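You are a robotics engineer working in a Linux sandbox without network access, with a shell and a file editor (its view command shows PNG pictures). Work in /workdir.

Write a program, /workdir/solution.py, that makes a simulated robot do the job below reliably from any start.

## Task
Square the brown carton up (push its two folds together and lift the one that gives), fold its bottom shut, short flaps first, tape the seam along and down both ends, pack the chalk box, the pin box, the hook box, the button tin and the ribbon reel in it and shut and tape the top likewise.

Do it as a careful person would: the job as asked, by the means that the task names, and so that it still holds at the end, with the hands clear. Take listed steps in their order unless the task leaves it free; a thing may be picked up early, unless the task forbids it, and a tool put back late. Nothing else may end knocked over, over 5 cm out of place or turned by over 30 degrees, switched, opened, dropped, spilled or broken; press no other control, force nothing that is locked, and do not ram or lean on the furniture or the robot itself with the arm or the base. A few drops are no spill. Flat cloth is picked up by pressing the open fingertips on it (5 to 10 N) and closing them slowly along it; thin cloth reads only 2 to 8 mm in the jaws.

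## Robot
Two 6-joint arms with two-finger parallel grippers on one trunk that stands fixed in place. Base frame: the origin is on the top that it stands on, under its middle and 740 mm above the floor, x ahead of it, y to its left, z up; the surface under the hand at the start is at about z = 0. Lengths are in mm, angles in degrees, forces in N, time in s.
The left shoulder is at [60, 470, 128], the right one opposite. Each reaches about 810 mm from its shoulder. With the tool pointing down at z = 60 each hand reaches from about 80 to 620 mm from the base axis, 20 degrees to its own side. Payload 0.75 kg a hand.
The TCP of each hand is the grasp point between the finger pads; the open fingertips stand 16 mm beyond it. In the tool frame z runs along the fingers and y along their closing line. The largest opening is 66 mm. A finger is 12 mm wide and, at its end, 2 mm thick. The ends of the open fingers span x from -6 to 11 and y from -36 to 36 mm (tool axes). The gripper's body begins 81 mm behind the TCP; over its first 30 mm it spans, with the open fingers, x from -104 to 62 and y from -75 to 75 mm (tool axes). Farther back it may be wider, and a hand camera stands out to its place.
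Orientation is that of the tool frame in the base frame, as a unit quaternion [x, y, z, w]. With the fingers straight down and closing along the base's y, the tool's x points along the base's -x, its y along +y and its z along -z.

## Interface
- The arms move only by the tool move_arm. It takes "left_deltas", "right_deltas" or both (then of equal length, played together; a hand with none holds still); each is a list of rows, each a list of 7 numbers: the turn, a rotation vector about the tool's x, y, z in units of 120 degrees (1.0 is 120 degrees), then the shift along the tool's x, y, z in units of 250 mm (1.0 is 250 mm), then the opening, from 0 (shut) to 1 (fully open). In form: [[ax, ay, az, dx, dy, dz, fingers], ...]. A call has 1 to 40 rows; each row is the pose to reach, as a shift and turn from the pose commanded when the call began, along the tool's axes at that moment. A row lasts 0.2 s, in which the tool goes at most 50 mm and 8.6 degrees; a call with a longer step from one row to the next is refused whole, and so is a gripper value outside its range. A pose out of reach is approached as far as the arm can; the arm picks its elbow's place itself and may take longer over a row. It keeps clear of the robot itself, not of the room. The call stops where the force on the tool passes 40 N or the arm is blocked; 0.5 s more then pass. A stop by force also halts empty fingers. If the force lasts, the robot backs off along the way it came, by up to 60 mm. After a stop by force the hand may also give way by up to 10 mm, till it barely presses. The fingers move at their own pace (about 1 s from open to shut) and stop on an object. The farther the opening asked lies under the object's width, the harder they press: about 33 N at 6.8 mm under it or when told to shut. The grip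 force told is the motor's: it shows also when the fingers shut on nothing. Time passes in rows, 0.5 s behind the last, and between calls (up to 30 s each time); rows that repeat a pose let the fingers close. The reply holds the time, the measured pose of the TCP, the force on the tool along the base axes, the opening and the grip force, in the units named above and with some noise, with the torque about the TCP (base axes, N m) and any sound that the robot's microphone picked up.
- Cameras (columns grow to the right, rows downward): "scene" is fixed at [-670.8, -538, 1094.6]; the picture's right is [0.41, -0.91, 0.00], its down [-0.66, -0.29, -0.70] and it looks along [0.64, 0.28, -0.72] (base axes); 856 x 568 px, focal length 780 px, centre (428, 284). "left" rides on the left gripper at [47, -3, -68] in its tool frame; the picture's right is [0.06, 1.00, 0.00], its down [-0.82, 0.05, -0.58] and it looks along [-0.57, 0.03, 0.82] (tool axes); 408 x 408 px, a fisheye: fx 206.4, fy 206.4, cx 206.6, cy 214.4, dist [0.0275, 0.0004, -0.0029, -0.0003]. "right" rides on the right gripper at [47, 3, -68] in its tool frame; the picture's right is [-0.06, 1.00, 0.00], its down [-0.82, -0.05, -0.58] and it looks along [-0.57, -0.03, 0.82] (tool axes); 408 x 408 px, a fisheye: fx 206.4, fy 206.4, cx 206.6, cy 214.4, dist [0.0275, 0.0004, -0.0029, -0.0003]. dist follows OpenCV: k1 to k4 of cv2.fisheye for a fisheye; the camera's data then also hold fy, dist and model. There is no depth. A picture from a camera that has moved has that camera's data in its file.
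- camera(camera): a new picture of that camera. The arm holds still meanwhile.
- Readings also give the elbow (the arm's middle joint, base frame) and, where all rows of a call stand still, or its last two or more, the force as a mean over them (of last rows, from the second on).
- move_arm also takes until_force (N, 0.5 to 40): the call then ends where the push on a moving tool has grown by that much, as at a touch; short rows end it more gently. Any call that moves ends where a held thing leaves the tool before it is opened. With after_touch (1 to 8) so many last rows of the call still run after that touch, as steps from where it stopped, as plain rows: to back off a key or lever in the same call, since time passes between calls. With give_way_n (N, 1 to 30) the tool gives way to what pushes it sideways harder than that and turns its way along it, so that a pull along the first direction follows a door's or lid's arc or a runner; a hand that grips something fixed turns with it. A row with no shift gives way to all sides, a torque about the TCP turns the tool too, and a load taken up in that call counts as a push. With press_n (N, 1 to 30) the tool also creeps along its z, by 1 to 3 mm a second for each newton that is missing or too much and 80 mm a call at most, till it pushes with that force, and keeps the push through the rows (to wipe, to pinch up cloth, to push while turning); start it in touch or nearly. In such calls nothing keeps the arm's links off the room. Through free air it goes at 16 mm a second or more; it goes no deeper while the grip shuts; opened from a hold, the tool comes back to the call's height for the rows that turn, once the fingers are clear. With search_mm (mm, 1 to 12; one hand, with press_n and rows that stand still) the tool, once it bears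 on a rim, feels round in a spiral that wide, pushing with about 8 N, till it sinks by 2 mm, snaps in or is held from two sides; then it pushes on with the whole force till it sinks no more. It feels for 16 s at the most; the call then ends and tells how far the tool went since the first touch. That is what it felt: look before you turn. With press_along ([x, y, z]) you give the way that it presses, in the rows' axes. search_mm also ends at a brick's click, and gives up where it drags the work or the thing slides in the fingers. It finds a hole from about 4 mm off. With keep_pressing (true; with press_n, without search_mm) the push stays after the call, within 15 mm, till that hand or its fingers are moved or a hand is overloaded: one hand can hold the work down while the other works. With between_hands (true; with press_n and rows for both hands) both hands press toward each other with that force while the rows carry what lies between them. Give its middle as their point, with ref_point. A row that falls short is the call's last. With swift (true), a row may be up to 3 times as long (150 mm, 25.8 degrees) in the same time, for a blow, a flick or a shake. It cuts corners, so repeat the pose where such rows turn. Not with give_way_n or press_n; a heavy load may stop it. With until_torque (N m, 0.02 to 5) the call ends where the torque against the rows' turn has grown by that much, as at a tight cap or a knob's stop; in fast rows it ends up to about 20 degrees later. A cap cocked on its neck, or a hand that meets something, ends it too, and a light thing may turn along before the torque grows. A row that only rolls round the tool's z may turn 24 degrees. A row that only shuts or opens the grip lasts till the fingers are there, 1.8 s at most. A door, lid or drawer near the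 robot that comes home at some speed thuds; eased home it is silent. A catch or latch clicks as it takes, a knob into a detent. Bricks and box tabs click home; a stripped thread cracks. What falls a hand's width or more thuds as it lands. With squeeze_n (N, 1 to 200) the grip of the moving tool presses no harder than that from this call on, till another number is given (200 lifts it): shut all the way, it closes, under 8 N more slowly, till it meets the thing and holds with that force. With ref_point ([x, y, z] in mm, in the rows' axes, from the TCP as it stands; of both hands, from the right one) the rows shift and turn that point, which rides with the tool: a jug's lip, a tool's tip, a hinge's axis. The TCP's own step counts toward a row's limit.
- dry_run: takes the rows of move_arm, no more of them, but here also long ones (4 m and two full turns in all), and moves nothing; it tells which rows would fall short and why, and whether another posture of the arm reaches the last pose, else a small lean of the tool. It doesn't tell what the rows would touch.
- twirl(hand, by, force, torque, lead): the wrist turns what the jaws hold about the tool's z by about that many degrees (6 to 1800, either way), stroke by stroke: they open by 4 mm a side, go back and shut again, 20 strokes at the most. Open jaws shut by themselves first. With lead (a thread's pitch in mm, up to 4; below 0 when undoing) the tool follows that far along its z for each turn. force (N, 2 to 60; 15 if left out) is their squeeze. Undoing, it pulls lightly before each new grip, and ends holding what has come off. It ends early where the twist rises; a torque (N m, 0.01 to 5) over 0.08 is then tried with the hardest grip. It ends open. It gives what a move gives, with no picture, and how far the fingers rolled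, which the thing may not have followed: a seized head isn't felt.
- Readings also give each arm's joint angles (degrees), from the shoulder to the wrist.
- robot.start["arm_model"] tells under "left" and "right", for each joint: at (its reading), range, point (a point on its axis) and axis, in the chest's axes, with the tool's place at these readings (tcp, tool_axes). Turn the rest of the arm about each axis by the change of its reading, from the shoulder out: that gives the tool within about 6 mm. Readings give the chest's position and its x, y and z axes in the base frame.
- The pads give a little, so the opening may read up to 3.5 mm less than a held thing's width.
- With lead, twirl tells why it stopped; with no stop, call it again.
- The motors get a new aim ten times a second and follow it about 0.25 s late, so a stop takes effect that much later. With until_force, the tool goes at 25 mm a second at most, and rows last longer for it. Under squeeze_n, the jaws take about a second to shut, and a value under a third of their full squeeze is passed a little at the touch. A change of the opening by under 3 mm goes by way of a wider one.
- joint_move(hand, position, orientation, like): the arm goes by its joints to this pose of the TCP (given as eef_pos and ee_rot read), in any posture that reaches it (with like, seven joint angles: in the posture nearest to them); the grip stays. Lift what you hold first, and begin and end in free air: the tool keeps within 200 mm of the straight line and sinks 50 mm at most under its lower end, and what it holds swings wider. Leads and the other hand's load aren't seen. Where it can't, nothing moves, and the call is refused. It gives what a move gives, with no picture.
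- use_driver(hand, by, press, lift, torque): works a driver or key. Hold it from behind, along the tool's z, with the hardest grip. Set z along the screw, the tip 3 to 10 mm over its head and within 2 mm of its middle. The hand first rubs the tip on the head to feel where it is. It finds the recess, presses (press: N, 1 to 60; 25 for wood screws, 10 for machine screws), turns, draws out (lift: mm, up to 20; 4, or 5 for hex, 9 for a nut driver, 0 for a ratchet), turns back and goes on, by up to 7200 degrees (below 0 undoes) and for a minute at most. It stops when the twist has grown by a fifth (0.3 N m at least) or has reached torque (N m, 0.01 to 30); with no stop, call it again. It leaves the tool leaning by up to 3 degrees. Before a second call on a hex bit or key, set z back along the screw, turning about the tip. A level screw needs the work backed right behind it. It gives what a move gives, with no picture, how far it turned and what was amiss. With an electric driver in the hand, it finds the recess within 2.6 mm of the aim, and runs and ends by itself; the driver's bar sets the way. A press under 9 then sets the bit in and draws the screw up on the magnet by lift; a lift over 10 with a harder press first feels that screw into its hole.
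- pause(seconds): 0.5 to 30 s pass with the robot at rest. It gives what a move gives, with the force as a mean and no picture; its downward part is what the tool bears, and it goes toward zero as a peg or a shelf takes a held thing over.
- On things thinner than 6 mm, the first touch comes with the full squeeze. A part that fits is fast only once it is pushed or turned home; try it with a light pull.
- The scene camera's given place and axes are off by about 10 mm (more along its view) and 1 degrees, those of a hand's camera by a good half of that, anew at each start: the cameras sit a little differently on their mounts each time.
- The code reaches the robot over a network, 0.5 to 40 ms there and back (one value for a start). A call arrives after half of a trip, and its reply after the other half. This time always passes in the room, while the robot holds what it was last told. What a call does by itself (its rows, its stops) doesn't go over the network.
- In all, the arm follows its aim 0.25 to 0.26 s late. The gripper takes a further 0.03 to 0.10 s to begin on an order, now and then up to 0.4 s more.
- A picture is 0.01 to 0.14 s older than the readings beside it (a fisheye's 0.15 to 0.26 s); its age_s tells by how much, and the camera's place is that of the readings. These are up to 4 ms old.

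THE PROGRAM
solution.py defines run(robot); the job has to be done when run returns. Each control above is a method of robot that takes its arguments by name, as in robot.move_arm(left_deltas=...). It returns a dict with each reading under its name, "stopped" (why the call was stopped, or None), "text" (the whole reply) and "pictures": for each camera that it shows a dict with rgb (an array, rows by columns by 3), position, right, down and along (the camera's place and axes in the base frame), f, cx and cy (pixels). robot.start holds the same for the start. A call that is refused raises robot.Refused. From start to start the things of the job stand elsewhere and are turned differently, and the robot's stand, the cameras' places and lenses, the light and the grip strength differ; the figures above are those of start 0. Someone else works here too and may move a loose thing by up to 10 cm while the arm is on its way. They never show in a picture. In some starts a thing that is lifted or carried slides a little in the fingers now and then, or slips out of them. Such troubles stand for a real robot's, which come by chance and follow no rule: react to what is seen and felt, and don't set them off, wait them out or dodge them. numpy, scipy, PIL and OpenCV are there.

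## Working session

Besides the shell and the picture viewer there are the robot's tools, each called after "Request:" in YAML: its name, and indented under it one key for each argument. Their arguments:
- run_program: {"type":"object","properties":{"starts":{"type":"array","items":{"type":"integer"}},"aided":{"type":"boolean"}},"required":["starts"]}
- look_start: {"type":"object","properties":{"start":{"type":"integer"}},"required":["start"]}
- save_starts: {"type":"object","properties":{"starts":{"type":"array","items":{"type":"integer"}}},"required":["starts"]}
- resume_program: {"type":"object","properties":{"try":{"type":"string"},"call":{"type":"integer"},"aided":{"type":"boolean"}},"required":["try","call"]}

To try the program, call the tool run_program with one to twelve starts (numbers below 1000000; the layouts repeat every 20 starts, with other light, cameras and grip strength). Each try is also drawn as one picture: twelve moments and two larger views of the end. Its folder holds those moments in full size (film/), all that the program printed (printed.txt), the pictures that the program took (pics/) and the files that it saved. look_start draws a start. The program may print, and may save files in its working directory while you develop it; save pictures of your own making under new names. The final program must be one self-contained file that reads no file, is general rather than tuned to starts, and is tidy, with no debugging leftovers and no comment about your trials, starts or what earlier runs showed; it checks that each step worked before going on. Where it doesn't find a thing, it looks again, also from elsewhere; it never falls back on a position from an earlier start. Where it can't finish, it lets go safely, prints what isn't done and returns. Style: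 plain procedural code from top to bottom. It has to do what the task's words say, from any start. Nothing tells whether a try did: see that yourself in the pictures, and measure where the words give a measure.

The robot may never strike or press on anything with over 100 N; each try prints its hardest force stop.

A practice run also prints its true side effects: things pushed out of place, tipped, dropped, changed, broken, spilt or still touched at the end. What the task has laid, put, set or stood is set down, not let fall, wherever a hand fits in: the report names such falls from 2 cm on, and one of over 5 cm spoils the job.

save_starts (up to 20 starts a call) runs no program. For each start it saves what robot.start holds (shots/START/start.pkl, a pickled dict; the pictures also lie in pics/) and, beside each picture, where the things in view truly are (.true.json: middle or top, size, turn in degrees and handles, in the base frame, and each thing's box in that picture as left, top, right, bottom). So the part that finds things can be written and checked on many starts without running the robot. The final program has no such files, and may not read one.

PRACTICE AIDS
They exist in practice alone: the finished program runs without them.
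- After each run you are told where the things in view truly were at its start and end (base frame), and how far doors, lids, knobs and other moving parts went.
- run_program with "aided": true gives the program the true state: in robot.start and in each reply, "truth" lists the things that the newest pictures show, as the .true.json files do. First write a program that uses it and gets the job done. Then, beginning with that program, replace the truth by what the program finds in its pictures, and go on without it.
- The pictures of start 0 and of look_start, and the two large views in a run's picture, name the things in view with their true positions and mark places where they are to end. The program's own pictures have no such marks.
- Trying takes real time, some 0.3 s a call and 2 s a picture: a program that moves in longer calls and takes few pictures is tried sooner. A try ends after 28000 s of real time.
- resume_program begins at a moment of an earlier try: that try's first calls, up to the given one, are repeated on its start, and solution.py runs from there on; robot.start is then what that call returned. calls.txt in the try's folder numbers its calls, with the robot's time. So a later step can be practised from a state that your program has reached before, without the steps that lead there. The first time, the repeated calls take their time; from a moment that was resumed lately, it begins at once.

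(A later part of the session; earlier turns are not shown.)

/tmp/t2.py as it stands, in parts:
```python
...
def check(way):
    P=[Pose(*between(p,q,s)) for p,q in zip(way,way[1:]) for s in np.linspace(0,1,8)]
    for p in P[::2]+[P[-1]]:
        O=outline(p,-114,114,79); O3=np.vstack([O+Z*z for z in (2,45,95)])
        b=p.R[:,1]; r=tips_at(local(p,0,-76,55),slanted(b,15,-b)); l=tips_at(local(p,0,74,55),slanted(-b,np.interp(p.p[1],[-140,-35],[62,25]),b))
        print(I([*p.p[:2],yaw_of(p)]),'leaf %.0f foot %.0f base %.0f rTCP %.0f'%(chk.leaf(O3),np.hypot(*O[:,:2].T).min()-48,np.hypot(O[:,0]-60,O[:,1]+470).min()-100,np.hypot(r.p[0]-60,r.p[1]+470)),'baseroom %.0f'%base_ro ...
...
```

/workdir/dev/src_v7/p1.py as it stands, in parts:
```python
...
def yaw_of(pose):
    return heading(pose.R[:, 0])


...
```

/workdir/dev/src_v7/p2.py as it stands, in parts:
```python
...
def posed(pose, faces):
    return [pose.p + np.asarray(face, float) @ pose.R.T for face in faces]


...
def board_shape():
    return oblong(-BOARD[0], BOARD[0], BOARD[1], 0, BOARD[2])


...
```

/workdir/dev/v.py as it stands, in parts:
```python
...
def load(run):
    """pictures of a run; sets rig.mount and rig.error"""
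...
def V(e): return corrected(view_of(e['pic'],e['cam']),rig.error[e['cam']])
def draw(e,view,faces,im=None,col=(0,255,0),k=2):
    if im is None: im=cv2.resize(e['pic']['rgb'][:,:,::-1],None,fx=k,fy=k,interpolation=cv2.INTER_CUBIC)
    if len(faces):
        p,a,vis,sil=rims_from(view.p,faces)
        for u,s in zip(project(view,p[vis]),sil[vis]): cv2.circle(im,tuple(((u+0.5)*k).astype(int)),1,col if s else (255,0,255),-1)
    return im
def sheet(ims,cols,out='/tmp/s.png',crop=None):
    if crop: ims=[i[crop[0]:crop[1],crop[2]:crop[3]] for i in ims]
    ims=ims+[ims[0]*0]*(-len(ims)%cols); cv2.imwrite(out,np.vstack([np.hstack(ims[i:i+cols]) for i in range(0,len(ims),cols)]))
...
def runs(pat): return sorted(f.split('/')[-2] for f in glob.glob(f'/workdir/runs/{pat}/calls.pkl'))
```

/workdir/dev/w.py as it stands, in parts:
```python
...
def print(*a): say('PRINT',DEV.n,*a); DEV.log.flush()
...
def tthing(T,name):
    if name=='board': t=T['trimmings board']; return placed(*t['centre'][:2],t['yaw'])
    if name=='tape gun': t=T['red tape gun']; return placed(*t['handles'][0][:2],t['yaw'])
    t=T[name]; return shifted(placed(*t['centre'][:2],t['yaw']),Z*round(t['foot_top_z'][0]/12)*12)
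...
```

View /tmp/s.png

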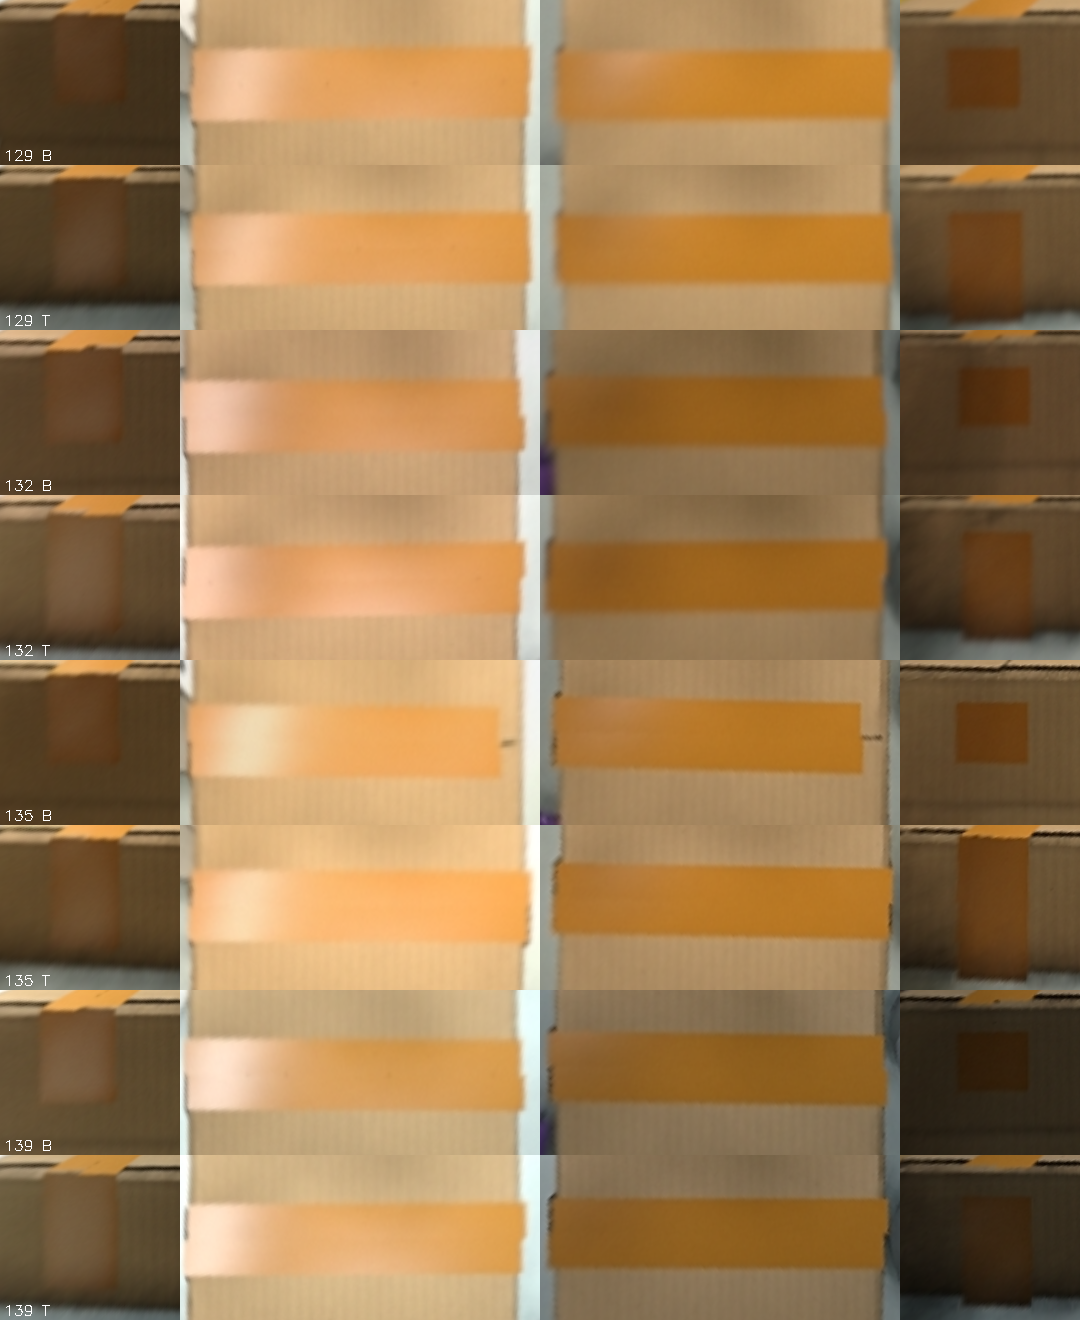

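```bash
cd /workdir && export OMP_NUM_THREADS=1
sed -n '/^4[0-9] /,$p' runs/069_start125/log.txt | tail -32 | cut -c1-150; cat > /tmp/a.py <<'EOF'
import sys; sys.path.insert(0,'/workdir/dev')
from v import *
E=load('069_start125'); print(len(E),[e['label'] for e in E][:3])
F=pickle.load(open('/workdir/runs/069_start125/fits.pkl','rb')); print(F)
T={}
for e in E: T.update(e['truth'])
B=tthing(T,'board'); print(B.p,yaw_of(B))
sheet([draw(e,V(e),posed(B,board_shape()),k=1) for e in E[:6]],3)
EOF
python3 /tmp/a.py
```

```text
40 drag t55 l 272,1,105 e -93,-93,-163 F 0,-1,1 w62 | B 270,4 -178 in 83,-274,79 yaw -66.0 lW=2  
41 drag t56 l 273,0,55 e 1,0,-43 F 0,0,1 w62 | B 270,4 -178 in 83,-274,79 yaw -66.0 lW=2  
42 drag t56 l 272,1,47 e -1,1,-8 F 0,1,1 w62 | B 270,4 -178 in 83,-274,79 yaw -66.0 lW=2  
43 drag t58 l 272,2,45 e 0,1,-3 F -1,2,-1 w62 | B 270,4 -178 in 83,-274,79 yaw -66.0 lW=2 STOP stopped in row 3 (left hand): the force on the tool cha
44 drag t59 l 271,2,101 e 0,0,56 F 1,-1,-1 w62 | B 270,4 -178 in 83,-274,79 yaw -66.0 lW=2  
45 see_goods t62 l 156,192,291 e -116,190,176 F 2,-3,1 w66 | B 270,4 -178 in 83,-274,79 yaw -66.0   
46 slide_board/see_goods cam left in 83,-274,79 yaw -66.0 
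47 see_goods t65 l 221,245,287 e 65,48,-2 F 2,-2,1 w66 | B 270,4 -178 in 83,-274,79 yaw -66.0   
48 slide_board/see_goods cam left in 83,-274,79 yaw -66.0 
49 see_goods t68 l 197,236,293 e -21,-12,7 F 2,-1,1 w66 | B 270,4 -178 in 83,-274,79 yaw -66.0   
50 slide_board/see_goods cam left in 83,-274,79 yaw -66.0 
51 see_goods t71 l 259,288,276 e 63,49,-15 F 0,0,0 w66 | B 270,4 -178 in 83,-274,79 yaw -66.0   
52 slide_board/see_goods cam left in 83,-274,79 yaw -66.0 
53 see_goods t75 l 119,185,290 e -139,-104,19 F 0,2,-2 w66 | B 270,4 -178 in 83,-274,79 yaw -66.0   
54 slide_board/see_goods cam left in 83,-274,79 yaw -66.0 
55 see_goods t79 l 189,209,291 e 72,25,4 F -1,1,0 w66 | B 270,4 -178 in 83,-274,79 yaw -66.0   
56 slide_board/see_goods cam left in 83,-274,79 yaw -66.0 
57 see_goods t82 l 225,246,285 e 37,38,-3 F 2,-2,1 w66 | B 270,4 -178 in 83,-274,79 yaw -66.0   
58 slide_board/see_goods cam left in 83,-274,79 yaw -66.0 
59 see_goods t85 l 277,320,261 e 53,71,-23 F 1,0,1 w66 | B 270,4 -178 in 83,-274,79 yaw -66.0   
60 slide_board/see_goods cam left in 83,-274,79 yaw -66.0 
61 see_goods t89 l 175,204,292 e -101,-117,35 F 0,2,-1 w66 | B 270,4 -178 in 83,-274,79 yaw -66.0   
62 slide_board/see_goods cam left in 83,-274,79 yaw -66.0 
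63 see_goods t92 l 240,253,281 e 65,49,-8 F 1,-2,1 w66 | B 270,4 -178 in 83,-274,79 yaw -66.0   
64 slide_board/see_goods cam left in 83,-274,79 yaw -66.0 
>> PRINT 64 Stopped: the board is not to be seen. Not done: squaring the carton up, shutting and taping its bottom, packing it, shutting and taping it
65 withdraw t94 l 240,253,281 e 0,0,0 F 1,-2,1 w66 | r 388,-312,376 e 0,0,0 F 1,0,0 w66 | in 83,-274,79 yaw -66.0   
66 withdraw t95 l 238,255,299 e -2,2,18 F -1,0,-2 w66 | in 83,-274,79 yaw -66.0   
67 withdraw t100 l 260,220,299 e 20,-32,-1 F 2,-2,1 w66 | in 83,-274,79 yaw -66.0   
68 withdraw t100 r 387,-313,395 e -1,-1,19 F -3,-1,-4 w66 | in 83,-274,79 yaw -66.0   
69 withdraw t101 r 387,-313,396 e -1,-1,0 F -3,-2,-4 w66 | in 83,-274,79 yaw -66.0   
0 []
[{'name': 'board', 'call': 31, 'n0': 20, 'near': (array([240., 100.,   0.]), array([[1., 0., 0.],
       [0., 1., 0.],
       [0., 0., 1.]])), 'sure': False, 'label': 'see_goods', 'n1': 24, 'nv': 2, 'fit': ((array([272.2,  -0.7,   0. ]), array([[ 1., -0.,  0.],
       [ 0.,  1.,  0.],
       [ 0.,  0.,  1.]])), array([], dtype=float64), np.float64(0.8695652173913043))}, {'name': 'board', 'call': 44, 'n0': 24, 'near': (array([130., 270.,   0.]), array([[ 1., -0.,  0.],
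       [ 0.,  1.,  0.],
       [ 0.,  0.,  1.]])), 'sure': True, 'label': 'slide_board/see_goods'}]Traceback (most recent call last):
  File "/tmp/a.py", line 7, in <module>
    B=tthing(T,'board'); print(B.p,yaw_of(B))
  File "<string>", line 17, in tthing
KeyError: 'trimmings board'
```

View /tmp/s.png

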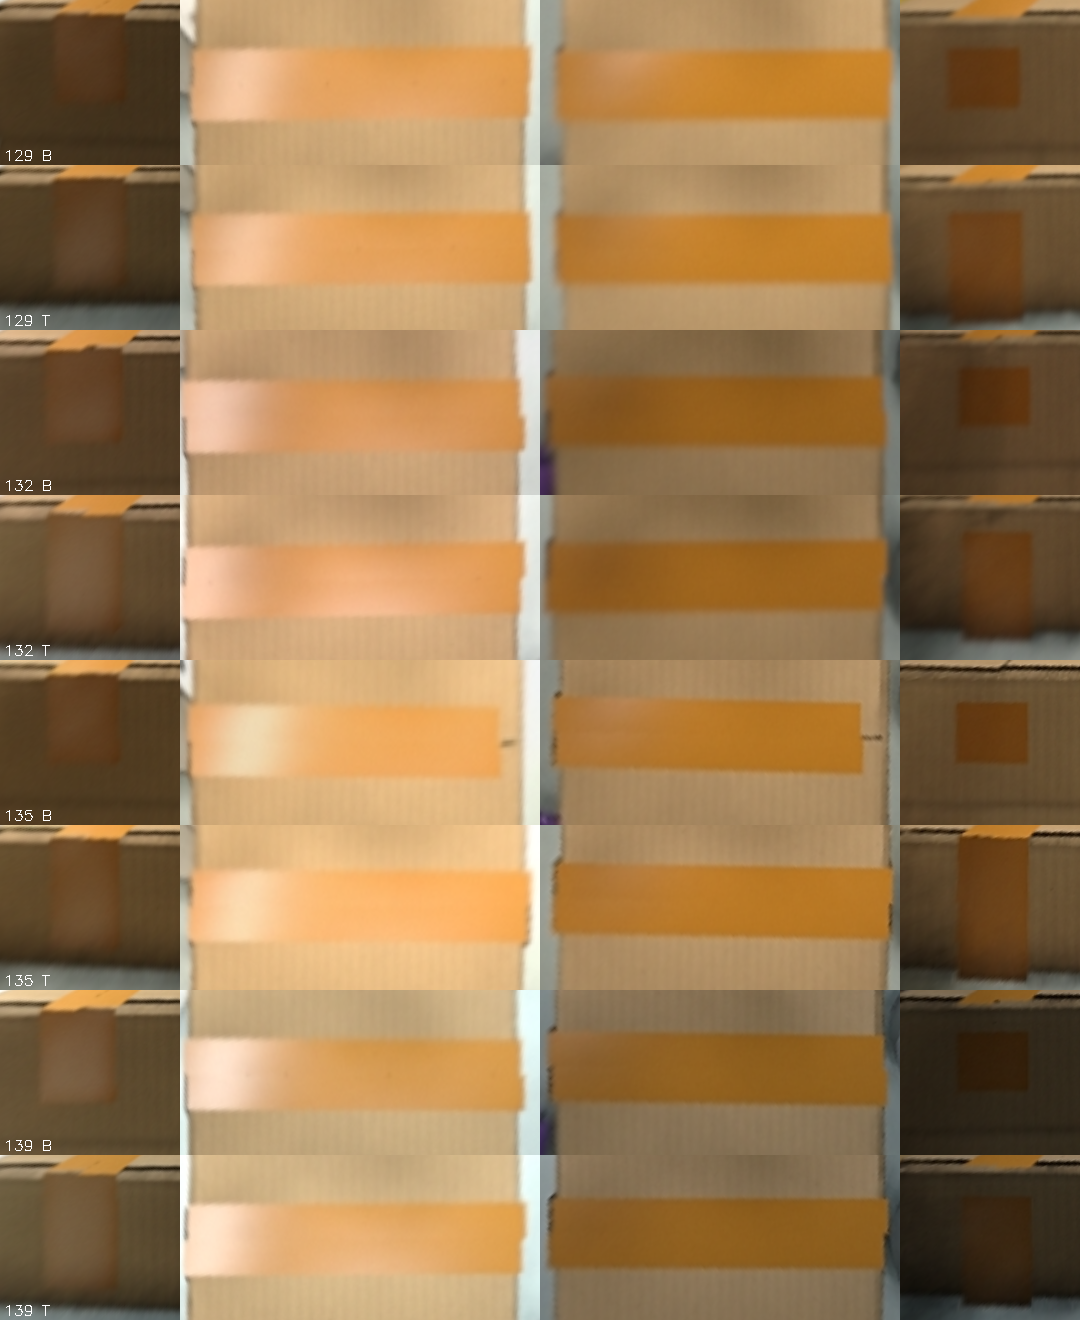

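```bash
cd /workdir && export OMP_NUM_THREADS=1; grep -H 'held thing left' runs/06[6-9]*/log.txt | grep '>> !' | cut -c1-160; cat > /tmp/a.py <<'EOF'
import sys; sys.path.insert(0,'/workdir/dev')
from v import *
for run in runs('06[6-9]*'):
    C=pickle.load(open(f'/workdir/runs/{run}/calls.pkl','rb'))
    for i,c in enumerate(C):
        if 'held thing left' in (c['read'].get('stopped') or ''):
            print(run,c['n'],c['label'],'R',c['read']['right_eef_pos'],'L',c['read']['left_eef_pos'])
            for d in C[i-1:i+8]:
                for t in d['read'].get('truth',[]):
                    if t['name']=='red tape gun' and 'gun' in c['label']: print('   ',d['n'],d['label'],{k:v for k,v in t.items() if k in('centre','yaw','handles','foot_top_z','tilt')})
EOF
python3 /tmp/a.py | cut -c1-220; grep -h 'touch\|pick' runs/069_start135/log.txt | grep STOP | cut -c1-100 | head;  grep -h ' place' runs/069_start13*/log.txt | grep STOP | cut -c1-70 | head -12
```

```text
runs/067_start103/log.txt:>> !329 tape_seam stopped in row 19 (right hand): the held thing left the tool; the commanded pose is now the measured one heard: thud
runs/067_start105/log.txt:>> !295 take_gun/see_grip stopped in row 1 (right hand): the held thing left the tool; the commanded pose is now the measured one 
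runs/067_start108/log.txt:>> !263 take_gun/see_grip stopped in row 1 (right hand): the held thing left the tool; the commanded pose is now the measured one 
runs/069_start132/log.txt:>> !237 take_gun stopped in row 9 (right hand): the held thing left the tool; the commanded pose is now the measured one 
066_start119 266 tape_seam R [141.1, -719.9, 293.2] L [132.7, -29.9, 190.3]
067_start103 329 tape_seam R [208.5, -253.5, 462.8] L [253.5, 82.8, 263.2]
067_start105 295 take_gun/see_grip R [118.2, -679.2, 167.1] L [129.9, -36.6, 191.0]
    293 take_gun {'centre': [181.0, -702.0, 29.0], 'yaw': -9.0, 'tilt': 0, 'foot_top_z': [0.0, 58.0], 'handles': [[86.0, -704.0, 29.0]]}
    295 take_gun/see_grip {'centre': [181.0, -702.0, 29.0], 'yaw': -9.0, 'tilt': 0, 'foot_top_z': [0.0, 58.0], 'handles': [[86.0, -704.0, 29.0]]}
    296 withdraw {'centre': [181.0, -702.0, 29.0], 'yaw': -9.0, 'tilt': 0, 'foot_top_z': [0.0, 58.0], 'handles': [[86.0, -704.0, 29.0]]}
    301 take_gun {'centre': [181.0, -702.0, 29.0], 'yaw': -9.0, 'tilt': 0, 'foot_top_z': [0.0, 58.0], 'handles': [[86.0, -704.0, 29.0]]}
    303 take_gun {'centre': [181.0, -702.0, 29.0], 'yaw': -9.0, 'tilt': 0, 'foot_top_z': [0.0, 58.0], 'handles': [[86.0, -704.0, 29.0]]}
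    304 take_gun {'centre': [181.0, -702.0, 29.0], 'yaw': -9.0, 'tilt': 0, 'foot_top_z': [0.0, 58.0], 'handles': [[86.0, -704.0, 29.0]]}
067_start108 263 take_gun/see_grip R [116.0, -655.7, 181.9] L [123.5, -38.2, 198.7]
    261 take_gun {'centre': [71.0, -681.0, 31.0], 'yaw': 2.0, 'tilt': 4, 'foot_top_z': [-4.0, 65.0], 'handles': [[-22.0, -702.0, 31.0]]}
    263 take_gun/see_grip {'centre': [70.0, -681.0, 29.0], 'yaw': 2.0, 'tilt': 0, 'foot_top_z': [0.0, 58.0], 'handles': [[-23.0, -701.0, 29.0]]}
    264 withdraw {'centre': [70.0, -681.0, 29.0], 'yaw': 2.0, 'tilt': 0, 'foot_top_z': [0.0, 58.0], 'handles': [[-23.0, -701.0, 29.0]]}
    265 withdraw {'centre': [70.0, -681.0, 29.0], 'yaw': 2.0, 'tilt': 0, 'foot_top_z': [0.0, 58.0], 'handles': [[-23.0, -701.0, 29.0]]}
    266 withdraw {'centre': [70.0, -681.0, 29.0], 'yaw': 2.0, 'tilt': 0, 'foot_top_z': [0.0, 58.0], 'handles': [[-23.0, -701.0, 29.0]]}
    269 take_gun {'centre': [70.0, -681.0, 29.0], 'yaw': 2.0, 'tilt': 0, 'foot_top_z': [0.0, 58.0], 'handles': [[-23.0, -701.0, 29.0]]}
    271 take_gun {'centre': [70.0, -681.0, 29.0], 'yaw': 2.0, 'tilt': 0, 'foot_top_z': [0.0, 58.0], 'handles': [[-23.0, -701.0, 29.0]]}
    272 take_gun {'centre': [70.0, -681.0, 29.0], 'yaw': 2.0, 'tilt': 0, 'foot_top_z': [0.0, 58.0], 'handles': [[-23.0, -701.0, 29.0]]}
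069_start132 237 take_gun R [95.6, -672.3, 131.9] L [123.4, -35.3, 185.2]
    236 take_gun {'centre': [129.0, -664.0, 29.0], 'yaw': -1.0, 'tilt': 0, 'foot_top_z': [0.0, 58.0], 'handles': [[35.0, -680.0, 29.0]]}
    237 take_gun {'centre': [123.0, -668.0, 29.0], 'yaw': 4.0, 'tilt': 0, 'foot_top_z': [0.0, 58.0], 'handles': [[31.0, -692.0, 29.0]]}
    238 withdraw {'centre': [123.0, -668.0, 29.0], 'yaw': 4.0, 'tilt': 0, 'foot_top_z': [0.0, 58.0], 'handles': [[31.0, -692.0, 29.0]]}
    239 withdraw {'centre': [123.0, -668.0, 29.0], 'yaw': 4.0, 'tilt': 0, 'foot_top_z': [0.0, 58.0], 'handles': [[31.0, -692.0, 29.0]]}
    240 withdraw {'centre': [123.0, -668.0, 29.0], 'yaw': 4.0, 'tilt': 0, 'foot_top_z': [0.0, 58.0], 'handles': [[31.0, -692.0, 29.0]]}
    241 take_gun/see_gun {'centre': [123.0, -668.0, 29.0], 'yaw': 4.0, 'tilt': 0, 'foot_top_z': [0.0, 58.0], 'handles': [[31.0, -692.0, 29.0]]}
    243 take_gun {'centre': [123.0, -668.0, 29.0], 'yaw': 4.0, 'tilt': 0, 'foot_top_z': [0.0, 58.0], 'handles': [[31.0, -692.0, 29.0]]}
    245 take_gun {'centre': [123.0, -668.0, 29.0], 'yaw': 4.0, 'tilt': 0, 'foot_top_z': [0.0, 58.0], 'handles': [[31.0, -692.0, 29.0]]}
    246 take_gun {'centre': [123.0, -668.0, 29.0], 'yaw': 4.0, 'tilt': 0, 'foot_top_z': [0.0, 58.0], 'handles': [[31.0, -692.0, 29.0]]}
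396 pick:chalk t661 l 156,202,30 e -1,-1,-36 F 1,-1,2 w66 | c 197,-19,47 yaw 13 v 0,0,100 bB=90 fB=9
445 pick:button t749 l 171,311,30 e 1,1,-36 F 1,-2,4 w66 | in 196,-12,8 yaw 13.0 bT=-58 fB=90 fT=-59
479 pick:hook t806 l 261,232,30 e 2,2,-36 F 2,-2,2 w63 | in 196,-12,8 yaw 13.0 bB=90 fB=90 fT=-59 lB
513 pick:ribbon t858 l 161,238,30 e -1,1,-36 F -1,0,0 w66 | c 195,-12,47 yaw 13 v 0,0,100 fB=90 fT=-
547 pick:pin t927 l 258,321,29 e 1,-2,-37 F 0,-2,4 w60 | in 196,-12,8 yaw 13.0 bT=-58 fB=90 fT=-59 r
393 place:chalk t669 l 211,-48,30 e 0,-2,-18 F 0,-2,2 w53 | c 200,-18,
442 place:button t749 l 196,14,26 e 0,-2,-21 F 1,-1,0 w53 | c 200,-16,
476 place:hook t819 l 211,-46,53 e 1,-2,-24 F 0,0,2 w44 | c 200,-16,47
510 place:ribbon t877 l 196,15,53 e 0,-2,-23 F 0,4,-2 w55 | c 200,-16,
544 place:pin t942 l 212,-46,77 e 2,-1,-24 F 0,0,1 w41 | c 200,-17,47 
674 place:chalk t1174 l 213,-44,23 e 1,-2,-24 F 0,0,2 w53 | c 202,-18,
708 place:button t1236 l 197,16,23 e 0,-2,-24 F -2,3,0 w52 | c 203,-17
742 place:hook t1300 l 214,-43,52 e 2,-2,-24 F 2,-2,1 w44 | c 202,-17,
776 place:ribbon t1358 l 198,17,51 e 0,-2,-24 F 0,2,0 w55 | c 203,-17,
825 place:pin t1449 l 213,-43,76 e 0,-2,-25 F 1,-1,1 w42 | c 202,-17,4
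409 place:chalk t687 l 203,-55,24 e -2,-2,-23 F 0,-2,2 w54 | c 197,-20
458 place:button t770 l 189,14,29 e 1,-1,-19 F 0,2,-1 w53 | c 195,-12,
```

```bash
cd /workdir && export OMP_NUM_THREADS=1; cat > /tmp/a.py <<'EOF'
import sys; sys.path.insert(0,'/workdir/dev')
from v import *
for run,n in (('066_start119',266),('067_start103',329)):
    C=pickle.load(open(f'/workdir/runs/{run}/calls.pkl','rb')); prev=None
    for d in C:
        if d['n']<n-12: continue
        for t in d['read'].get('truth',[]):
            if t['name']=='red tape gun':
                s={k:v for k,v in t.items() if k in('centre','yaw','handles','foot_top_z','tilt')}
                if s!=prev: print(run[-3:],d['n'],d['label'][-20:],'w',d['read']['right_width'],*s.values())
                prev=s
EOF
python3 /tmp/a.py | cut -c1-160 | head -40; ls runs/067_start103 runs/066_start119; grep -E '^(25[5-9]|26[0-9]) ' runs/066_start119/log.txt | cut -c1-130
```

```text
119 256 take_gun w 66.1 [175.0, -695.0, 29.0] 11.0 0 [0.0, 58.0] [[86.0, -730.0, 29.0]]
119 262 take_gun w 21.8 [175.0, -693.0, 29.0] 10.0 0 [0.0, 58.0] [[86.0, -726.0, 29.0]]
119 263 take_gun w 22.1 [174.0, -691.0, 172.0] 11.0 3 [134.0, 209.0] [[86.0, -727.0, 177.0]]
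119 265 take_gun w 0.1 [180.0, -749.0, 30.0] 19.0 1 [-1.0, 60.0] [[97.0, -795.0, 29.0]]
119 266 tape_seam w 0.1 [180.0, -749.0, 29.0] 19.0 0 [0.0, 58.0] [[98.0, -796.0, 29.0]]
103 317 tape_seam w 22.0 [-9.0, -62.0, 260.0] 14.0 88 [122.0, 399.0] [[-94.0, -84.0, 299.0]]
103 318 tape_seam w 22.0 [-4.0, -64.0, 267.0] 15.0 90 [126.0, 407.0] [[-87.0, -86.0, 308.0]]
103 319 tape_seam w 21.7 [4.0, -65.0, 272.0] 16.0 91 [126.0, 418.0] [[-76.0, -87.0, 318.0]]
103 320 tape_seam w 23.5 [12.0, -66.0, 274.0] 16.0 92 [123.0, 424.0] [[-66.0, -88.0, 324.0]]
103 321 tape_seam w 23.6 [14.0, -70.0, 264.0] 16.0 91 [113.0, 415.0] [[-63.0, -91.0, 315.0]]
103 322 tape_seam w 23.6 [15.0, -73.0, 256.0] 15.0 92 [105.0, 407.0] [[-62.0, -94.0, 307.0]]
103 323 tape_seam w 23.5 [16.0, -75.0, 252.0] 16.0 92 [100.0, 403.0] [[-61.0, -95.0, 303.0]]
103 324 tape_seam w 23.5 [16.0, -75.0, 246.0] 16.0 93 [94.0, 399.0] [[-61.0, -96.0, 298.0]]
103 325 tape_seam w 23.5 [25.0, -73.0, 244.0] 14.0 91 [88.0, 399.0] [[-50.0, -91.0, 301.0]]
103 326 tape_seam w 22.5 [-4.0, -99.0, 258.0] 15.0 90 [112.0, 405.0] [[-84.0, -120.0, 305.0]]
103 327 tape_seam w 22.5 [10.0, -163.0, 345.0] 15.0 90 [200.0, 491.0] [[-71.0, -184.0, 391.0]]
103 328 tape_seam w 22.4 [10.0, -163.0, 346.0] 15.0 90 [201.0, 492.0] [[-71.0, -185.0, 392.0]]
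103 335 see_carton w 65.8 [313.0, -203.0, 27.0] -107.0 176 [-13.0, 68.0] [[357.0, -119.0, 21.0]]
runs/066_start119:
calls.pkl
calls.txt
film.png
fits.pkl
log.txt
pics.pkl
printed.txt
rig.pkl
solution.py

runs/067_start103:
calls.pkl
calls.txt
film.png
fits.pkl
log.txt
printed.txt
rig.pkl
solution.py
255 take_gun/see_gun cam right c 202,-20,121 yaw 16 v 0,0,-100 bB=90 fB=90 lB=92 lW=92
256 take_gun t462 r 138,-717,153 e 4,4,-6 F 0,0,1 w66 | c 202,-20,121 yaw 16 v 0,0,-100 bB=90 fB=90 lB=92 lW=92  
257 take_gun dry every row is in reach
258 take_gun t464 r 140,-716,67 e 5,4,-2 F -1,0,1 w58 | c 202,-20,121 yaw 16 v 0,0,-100 bB=90 fB=90 lB=92 lW=92  
259 take_gun t465 r 135,-718,66 e 1,3,-3 F 0,0,0 w58 | c 202,-20,121 yaw 16 v 0,0,-100 bB=90 fB=90 lB=92 lW=92  
260 take_gun t466 r 135,-723,28 e 0,-2,-1 F 0,0,1 w58 | c 202,-20,121 yaw 16 v 0,0,-100 bB=90 fB=90 lB=92 lW=92  
261 take_gun t467 r 136,-719,26 e 1,2,-3 F 0,-1,-1 w58 | c 202,-20,121 yaw 16 v 0,0,-100 bB=90 fB=90 lB=92 lW=92  
262 take_gun t469 r 135,-718,26 e 0,2,-3 F 0,0,0 w22 | c 202,-20,121 yaw 16 v 0,0,-100 bB=90 fB=90 lB=92 lW=92  
263 take_gun t472 r 134,-719,171 e -1,2,-8 F 0,0,-6 w22 | c 202,-20,121 yaw 16 v 0,0,-100 bB=90 fB=90 lB=92 lW=92  
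264 take_gun/see_grip cam right c 202,-20,121 yaw 16 v 0,0,-100 bB=90 fB=90 lB=92 lW=92
265 take_gun t474 r 137,-720,288 e 2,0,-11 F 0,-1,-2 w0 | c 202,-20,121 yaw 16 v 0,0,-100 bB=90 fB=90 lB=92 lW=92  heard: thud
266 tape_seam t475 r 138,-720,290 e -101,-449,-183 F 0,0,0 w0 | c 202,-20,122 yaw 16 v 0,0,-100 bB=88 fB=89 lB=92 lW=92 STOP stopp
```

```bash
cd /workdir && cat dev/chk.py dev/c1.py dev/mk.sh
```

```text
"""kinematic stand-in with obstacle clearances. use: import chk; g=chk.load(); chk.start(g); call steps; chk.report()"""
import sys,pickle,numpy as np,runpy
sys.path.insert(0,'/workdir/dev')
from col import handpts,box,Rot,rot,unit,ik,LO,HI,shoulder,L3
from lay import truth
from scipy.spatial import cKDTree
LEAF=[(np.array(t['centre'][:2]),t['yaw']) for t in (truth(s)['carton leaflet'] for s in range(20))]
WHICH=[7,15,6,8,0]
def leaf(P,which=WHICH):
    P=P[(P[:,0]>250)&(P[:,1]<0)&(P[:,2]<320)]
    best=99
    if not len(P): return best
    for s in which:
        c,yaw=LEAF[s]; R=rot([0,0,1],yaw)[:2,:2]; q=(P[:,:2]-c)@R; z=P[:,2]
        d=np.stack([np.abs(q[:,0])-210,(np.abs(q[:,1])-96.5+0.364*z)*0.94,z-265],1)
        best=min(best,(np.linalg.norm(np.maximum(d,0),axis=1)+np.minimum(d.max(1),0)).min())
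    return best
def seg(P,a,b):
    t=np.clip((P-a)@(b-a)/((b-a)@(b-a)),0,1); return np.linalg.norm(P-a-t[:,None]*(b-a),axis=1)
def pole(P):
    return min((seg(P,np.array([8,18,85.]),np.array([-150,18,570.]))-23).min(),np.hypot(np.maximum(r-48,0),np.maximum(P[:,2]-64,0)).min(),np.hypot(np.maximum(r-33,0),np.maximum(P[:,2]-115,0)).min())
K=np.arange(0,6.28,0.8)
def tube(a,b,r):
    d=unit(b-a); e=unit(np.cross(d,[0.3,0.5,0.8])); f=np.cross(d,e)
    return (np.linspace(a,b,16)[:,None]+r*(np.outer(np.cos(K),e)+np.outer(np.sin(K),f))).reshape(-1,3)
def disc(c,r,z0,z1): return np.array([[c[0]+r*np.cos(k),c[1]+r*np.sin(k),z] for k in np.arange(0,6.28,0.2) for z in np.linspace(z0,z1,5)])
GUN=np.vstack([box((-60,70),(-12,12),(-12,12)),disc((131,26.5),53,-25,25),disc((236,-34),11.5,-27,27),box((70,225),(-30,0),(-29,29))])
import functools
hp=functools.cache(handpts)
class Fake:
    class Refused(Exception): pass
    def __init__(s):
        D=np.diag([-1.,1,-1]); s.p={'left':(np.array([395.,470,225]),D),'right':(np.array([299.,-453,230]),D)}; s.g={'left':66,'right':66}
        s.force={'left':[0,0,0],'right':[0,0,0]}; s.extra={}; s.label=''; s.W={}; s.rows=0; s.calls=0; s.q={}; s.start=s.rep(); s.obst={}; s.fine=2
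    def rep(s,stopped=None):
        r=dict(stopped=stopped,text='heard: snap' if s.calls%5==0 else '',time_s=s.rows*0.2+s.calls*0.5,pictures={c:dict(right=[1,0,0],down=[0,1,0],along=[0,0,1],position=[0,0,0]) for c in('scene','left','right')})
        for h,(p,R) in s.p.items():
            q=ik(h,p,R); q=np.zeros(6) if q is None else q
            r.update({h+'_eef_pos':list(p),h+'_ee_rot':list(Rot.from_matrix(R).as_quat()),h+'_width':s.g[h],h+'_contact_force':s.force[h],h+'_mean force':s.force[h],h+'_joint angles':list(q[:2])+[0]+list(q[2:])})
        return r
    def camera(s,camera): return s.rep()
    def pause(s,seconds): s.rows+=seconds*5; return s.rep()
    def note(s,k,v,h):
        w=s.W.setdefault(s.label,{})
        if v<w.get(k,(999,))[0]: w[k]=(v,h[0],s.calls,np.round(s.p[h][0]).astype(int).tolist())
    def check(s,moved):
        A={}
        for h,(p,R) in s.p.items():
            H=hp(round(s.g[h]))
            if h in s.extra: H=np.vstack([H,s.extra[h]])
            H=p+H@R.T; q=ik(h,p,R); sg=-1 if h=='left' else 1
            span=np.linalg.norm(p-R[:,2]*L3-shoulder(h)); A[h]=H
            if h in moved: s.note('reach',600-span,h)
            if q is None: continue
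            e=shoulder(h)+rot([0,0,1],sg*q[0])@rot([0,1,0],q[1])@[60,0,300]; A[h]=np.vstack([H,tube(e,p-R[:,2]*L3,32)])
            if h not in moved: continue
            m=np.minimum(q-LO,HI-q); s.note('q%d'%(1,2,4,5,6,7)[m.argmin()],m.min(),h); s.note('sing',q[4],h)
            if h in s.q and np.abs(q-s.q[h]).max()>60: s.note('JUMP',-np.abs(q-s.q[h]).max(),h)
            s.q[h]=q
            if h=='left': s.note('wall',104-300*np.sin(np.radians(-q[1]))*np.sin(np.radians(q[0]))-45*np.cos(np.radians(q[0])),h)
            s.note('pole',pole(A[h]),h); s.note('leaf',leaf(A[h]),h)
            b=shoulder(h); s.note('self',min(seg(H,b*[1,1,0],b).min()-70,seg(H,b,e).min()-40),h)
            for k,f in s.obst.items(): s.note(k,f(H,h),h)
        s.note('hh',cKDTree(A['left']).query(A['right'],distance_upper_bound=40)[0].min(),moved[0])
    def move_arm(s,**k):
        s.calls+=1; p0=dict(s.p); moved=[h for h in s.p if h+'_deltas' in k]; n=len(k[moved[0]+'_deltas']); assert n<=40
        if 'until_force' in k: n=max(1,int(n*0.6))
        for i in range(n):
            s.rows+=1
            for h in moved:
                r=np.array(k[h+'_deltas'][i]); p,R=p0[h]; new=(p+R@r[3:6]*250,R@Rot.from_rotvec(np.radians(r[:3]*120)).as_matrix())
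                assert np.linalg.norm(new[0]-s.p[h][0])<50 and np.degrees(Rot.from_matrix(new[1].T@s.p[h][1]).magnitude())<8.6,(s.label,h,i)
                s.p[h]=new; s.g[h]=r[6]*66 if r[6] else (22 if h in s.extra else 3)
            if i%s.fine==0 or i==n-1: s.check(moved)
        return s.rep('as much as was asked' if 'until_force' in k else None)
LIM=dict(reach=25,wall=15,pole=45,leaf=15,self=15,hh=22,sing=15)
def report(f,full=False):
    for l,w in f.W.items():
        print(l,'; '.join(f"{k} {v[0]:.0f}"+(f" {v[1]}#{v[2]}{v[3]}" if full else v[1]) for k,v in w.items() if v[0]<LIM.get(k,10)))
    f.W={}
def load(*files):
    g={}; exec(compile(''.join(open('/workdir/'+f).read() for f in files),'prog','exec'),g); return g
import sys; sys.path.insert(0,'/workdir/dev')
import chk,numpy as np,inspect
from lay import truth,R2
def setup(s,DROOP=38,**over):
    g=chk.load('src/p1.py','src/p2.py','src/p3.py'); g.update(over); f=chk.Fake(); f.force={'left':[0,0,14],'right':[0,0,12]}; g['connect'](f); Pose=g['Pose']; placed=g['placed']; Z=g['Z']
    f.dry_run=lambda **k:{'text':''}
    T=truth(s); W=type('W',(),{})()
    if 'trimmings board' in T: b=T['trimmings board']; W.board=placed(*b['centre'][:2],b['yaw'])
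    else:
        yaw=T['chalk box']['yaw']; P=np.array([T[n]['centre'][:2] for n in g['ITEMS']])@R2(yaw); W.board=placed(*(R2(yaw)@((P.max(0)+P.min(0))/2)),yaw)
    W.rel={n:Pose(W.board.R.T@(np.array(T[n]['centre'][:2]+[12])-W.board.p),W.board.R.T@g['turn'](Z,T[n]['yaw'])) for n in g['ITEMS']}
    t=T['brown carton inside']; W.sleeve=placed(*(np.array(t['top'][:2])+R2(t['yaw'])@[0,40]),t['yaw']); W.angle=2
    t=T.get('red tape gun',dict(handles=[[60,-680]],yaw=0)); W.gun=placed(*t['handles'][0][:2],t['yaw'])
    Fit=g['Fit']; g['look']=lambda h:None; g['arm_errors']=lambda v:(g['rig'].error,np.ones(2000,bool))
    g['fit_board']=lambda *a:Fit(W.board,[],1)
    g['fit_item']=lambda v,n,near,reach:Fit(Pose(W.board.p+W.board.R@W.rel[n].p,W.board.R@W.rel[n].R),[],1) if reach>20 else Fit(near,[],1)
    g['fit_sleeve']=lambda v,near,r,s,angles:Fit(near,[89],1) if angles[0]>50 else Fit(W.sleeve,[2],1)
    g['fit_carton']=lambda v,near,r,s,m,fl,*a:Fit(near,np.r_[0,fl],1); g['fit_gun']=lambda *a:Fit(W.gun,[],1); g['flap_angle']=lambda v,fit,m,k:fit.values[k+1]
    def wrap(name,after=None,before=None):
        fn=g[name]
        def w(*a,**k):
            old=f.label; f.label=name+(':'+a[0] if name in('pick','place') else '')+('^' if getattr(W,'top',0) and 'p' != name[0] else '')
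            if before: before(*a)
            r=fn(*a,**k); f.label=old
            if after: after(*a)
            return r
        g[name]=w
    def dragged(hand,spot,side,way,*_):
        if hand=='left': W.board=way[-1]; W.slides=getattr(W,'slides',0)+1
        elif spot[2]>30: W.gun=way[-1]
        else: W.sleeve=way[-1]
    wrap('slide',dragged); wrap('drag',lambda w,f_:setattr(W,'sleeve',g['SQUARING']) if len(w)==2 else 0); wrap('pick',lambda n,*a:W.rel.pop(n))
    k=np.radians(DROOP); ah=np.array([np.cos(k),0,np.sin(k)]); Rg=np.column_stack([ah,[0,-1,0],np.cross(ah,[0,-1,0])])
    g['fit_grip']=lambda *a:Fit(Pose(Rg@[-50,0,-29],Rg),[],1)
    def th(hand,*a):
        g['set_jaws'](hand,0); g['rig'].taken[hand]=g['rig'].aim[hand]; f.g[hand]=22
        if hand=='right': f.extra.update(right=(chk.GUN-[50,0,0])@Rg.T)
    g['take_hold']=th; wrap('take_gun'); wrap('put_back',lambda *a:f.extra.clear())
    li=g['lies_in']; g['sample']=lambda *a:np.ones(99); g['painted']=g['project']=lambda *a:0; wrap('lies_in'); wrap('end_views')
    wrap('turn_over',lambda *a:setattr(W,'top',1))
    def sq(u,st,force):
        g['move'](right=g['shifted'](g['rig'].aim['right'],-u*32)); return True
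    g['lift_fold']=lambda f:g['nudge']('right',Z*40) or True
    g['press_down']=lambda h,f:g['nudge'](h,-Z*5)
    g['squeeze_folds']=sq; f.snap=True
    for n in 'calibrate see_goods see_sleeve see_carton see_gun open_sleeve overbend push_past_pole stand_on_top fold_short_flaps spread_long_flaps bring_to_work fold_long_flaps hold_long_flaps tape_seam slide_carton place'.split(): wrap(n)
    return g,f,W
if __name__=='__main__':
    g,f,W=setup(*map(int,sys.argv[1:]))
    try: g['run'](f)
    finally: chk.report(f,True); print(f.calls,f.rep()['time_s'],W.slides)
#!/bin/bash
# usage: dev/mk.sh [trial file]
cd /workdir; cat src/p1.py src/p2.py src/p3.py dev/w.py $1 > solution.py; python3 -m py_compile solution.py && echo built
```

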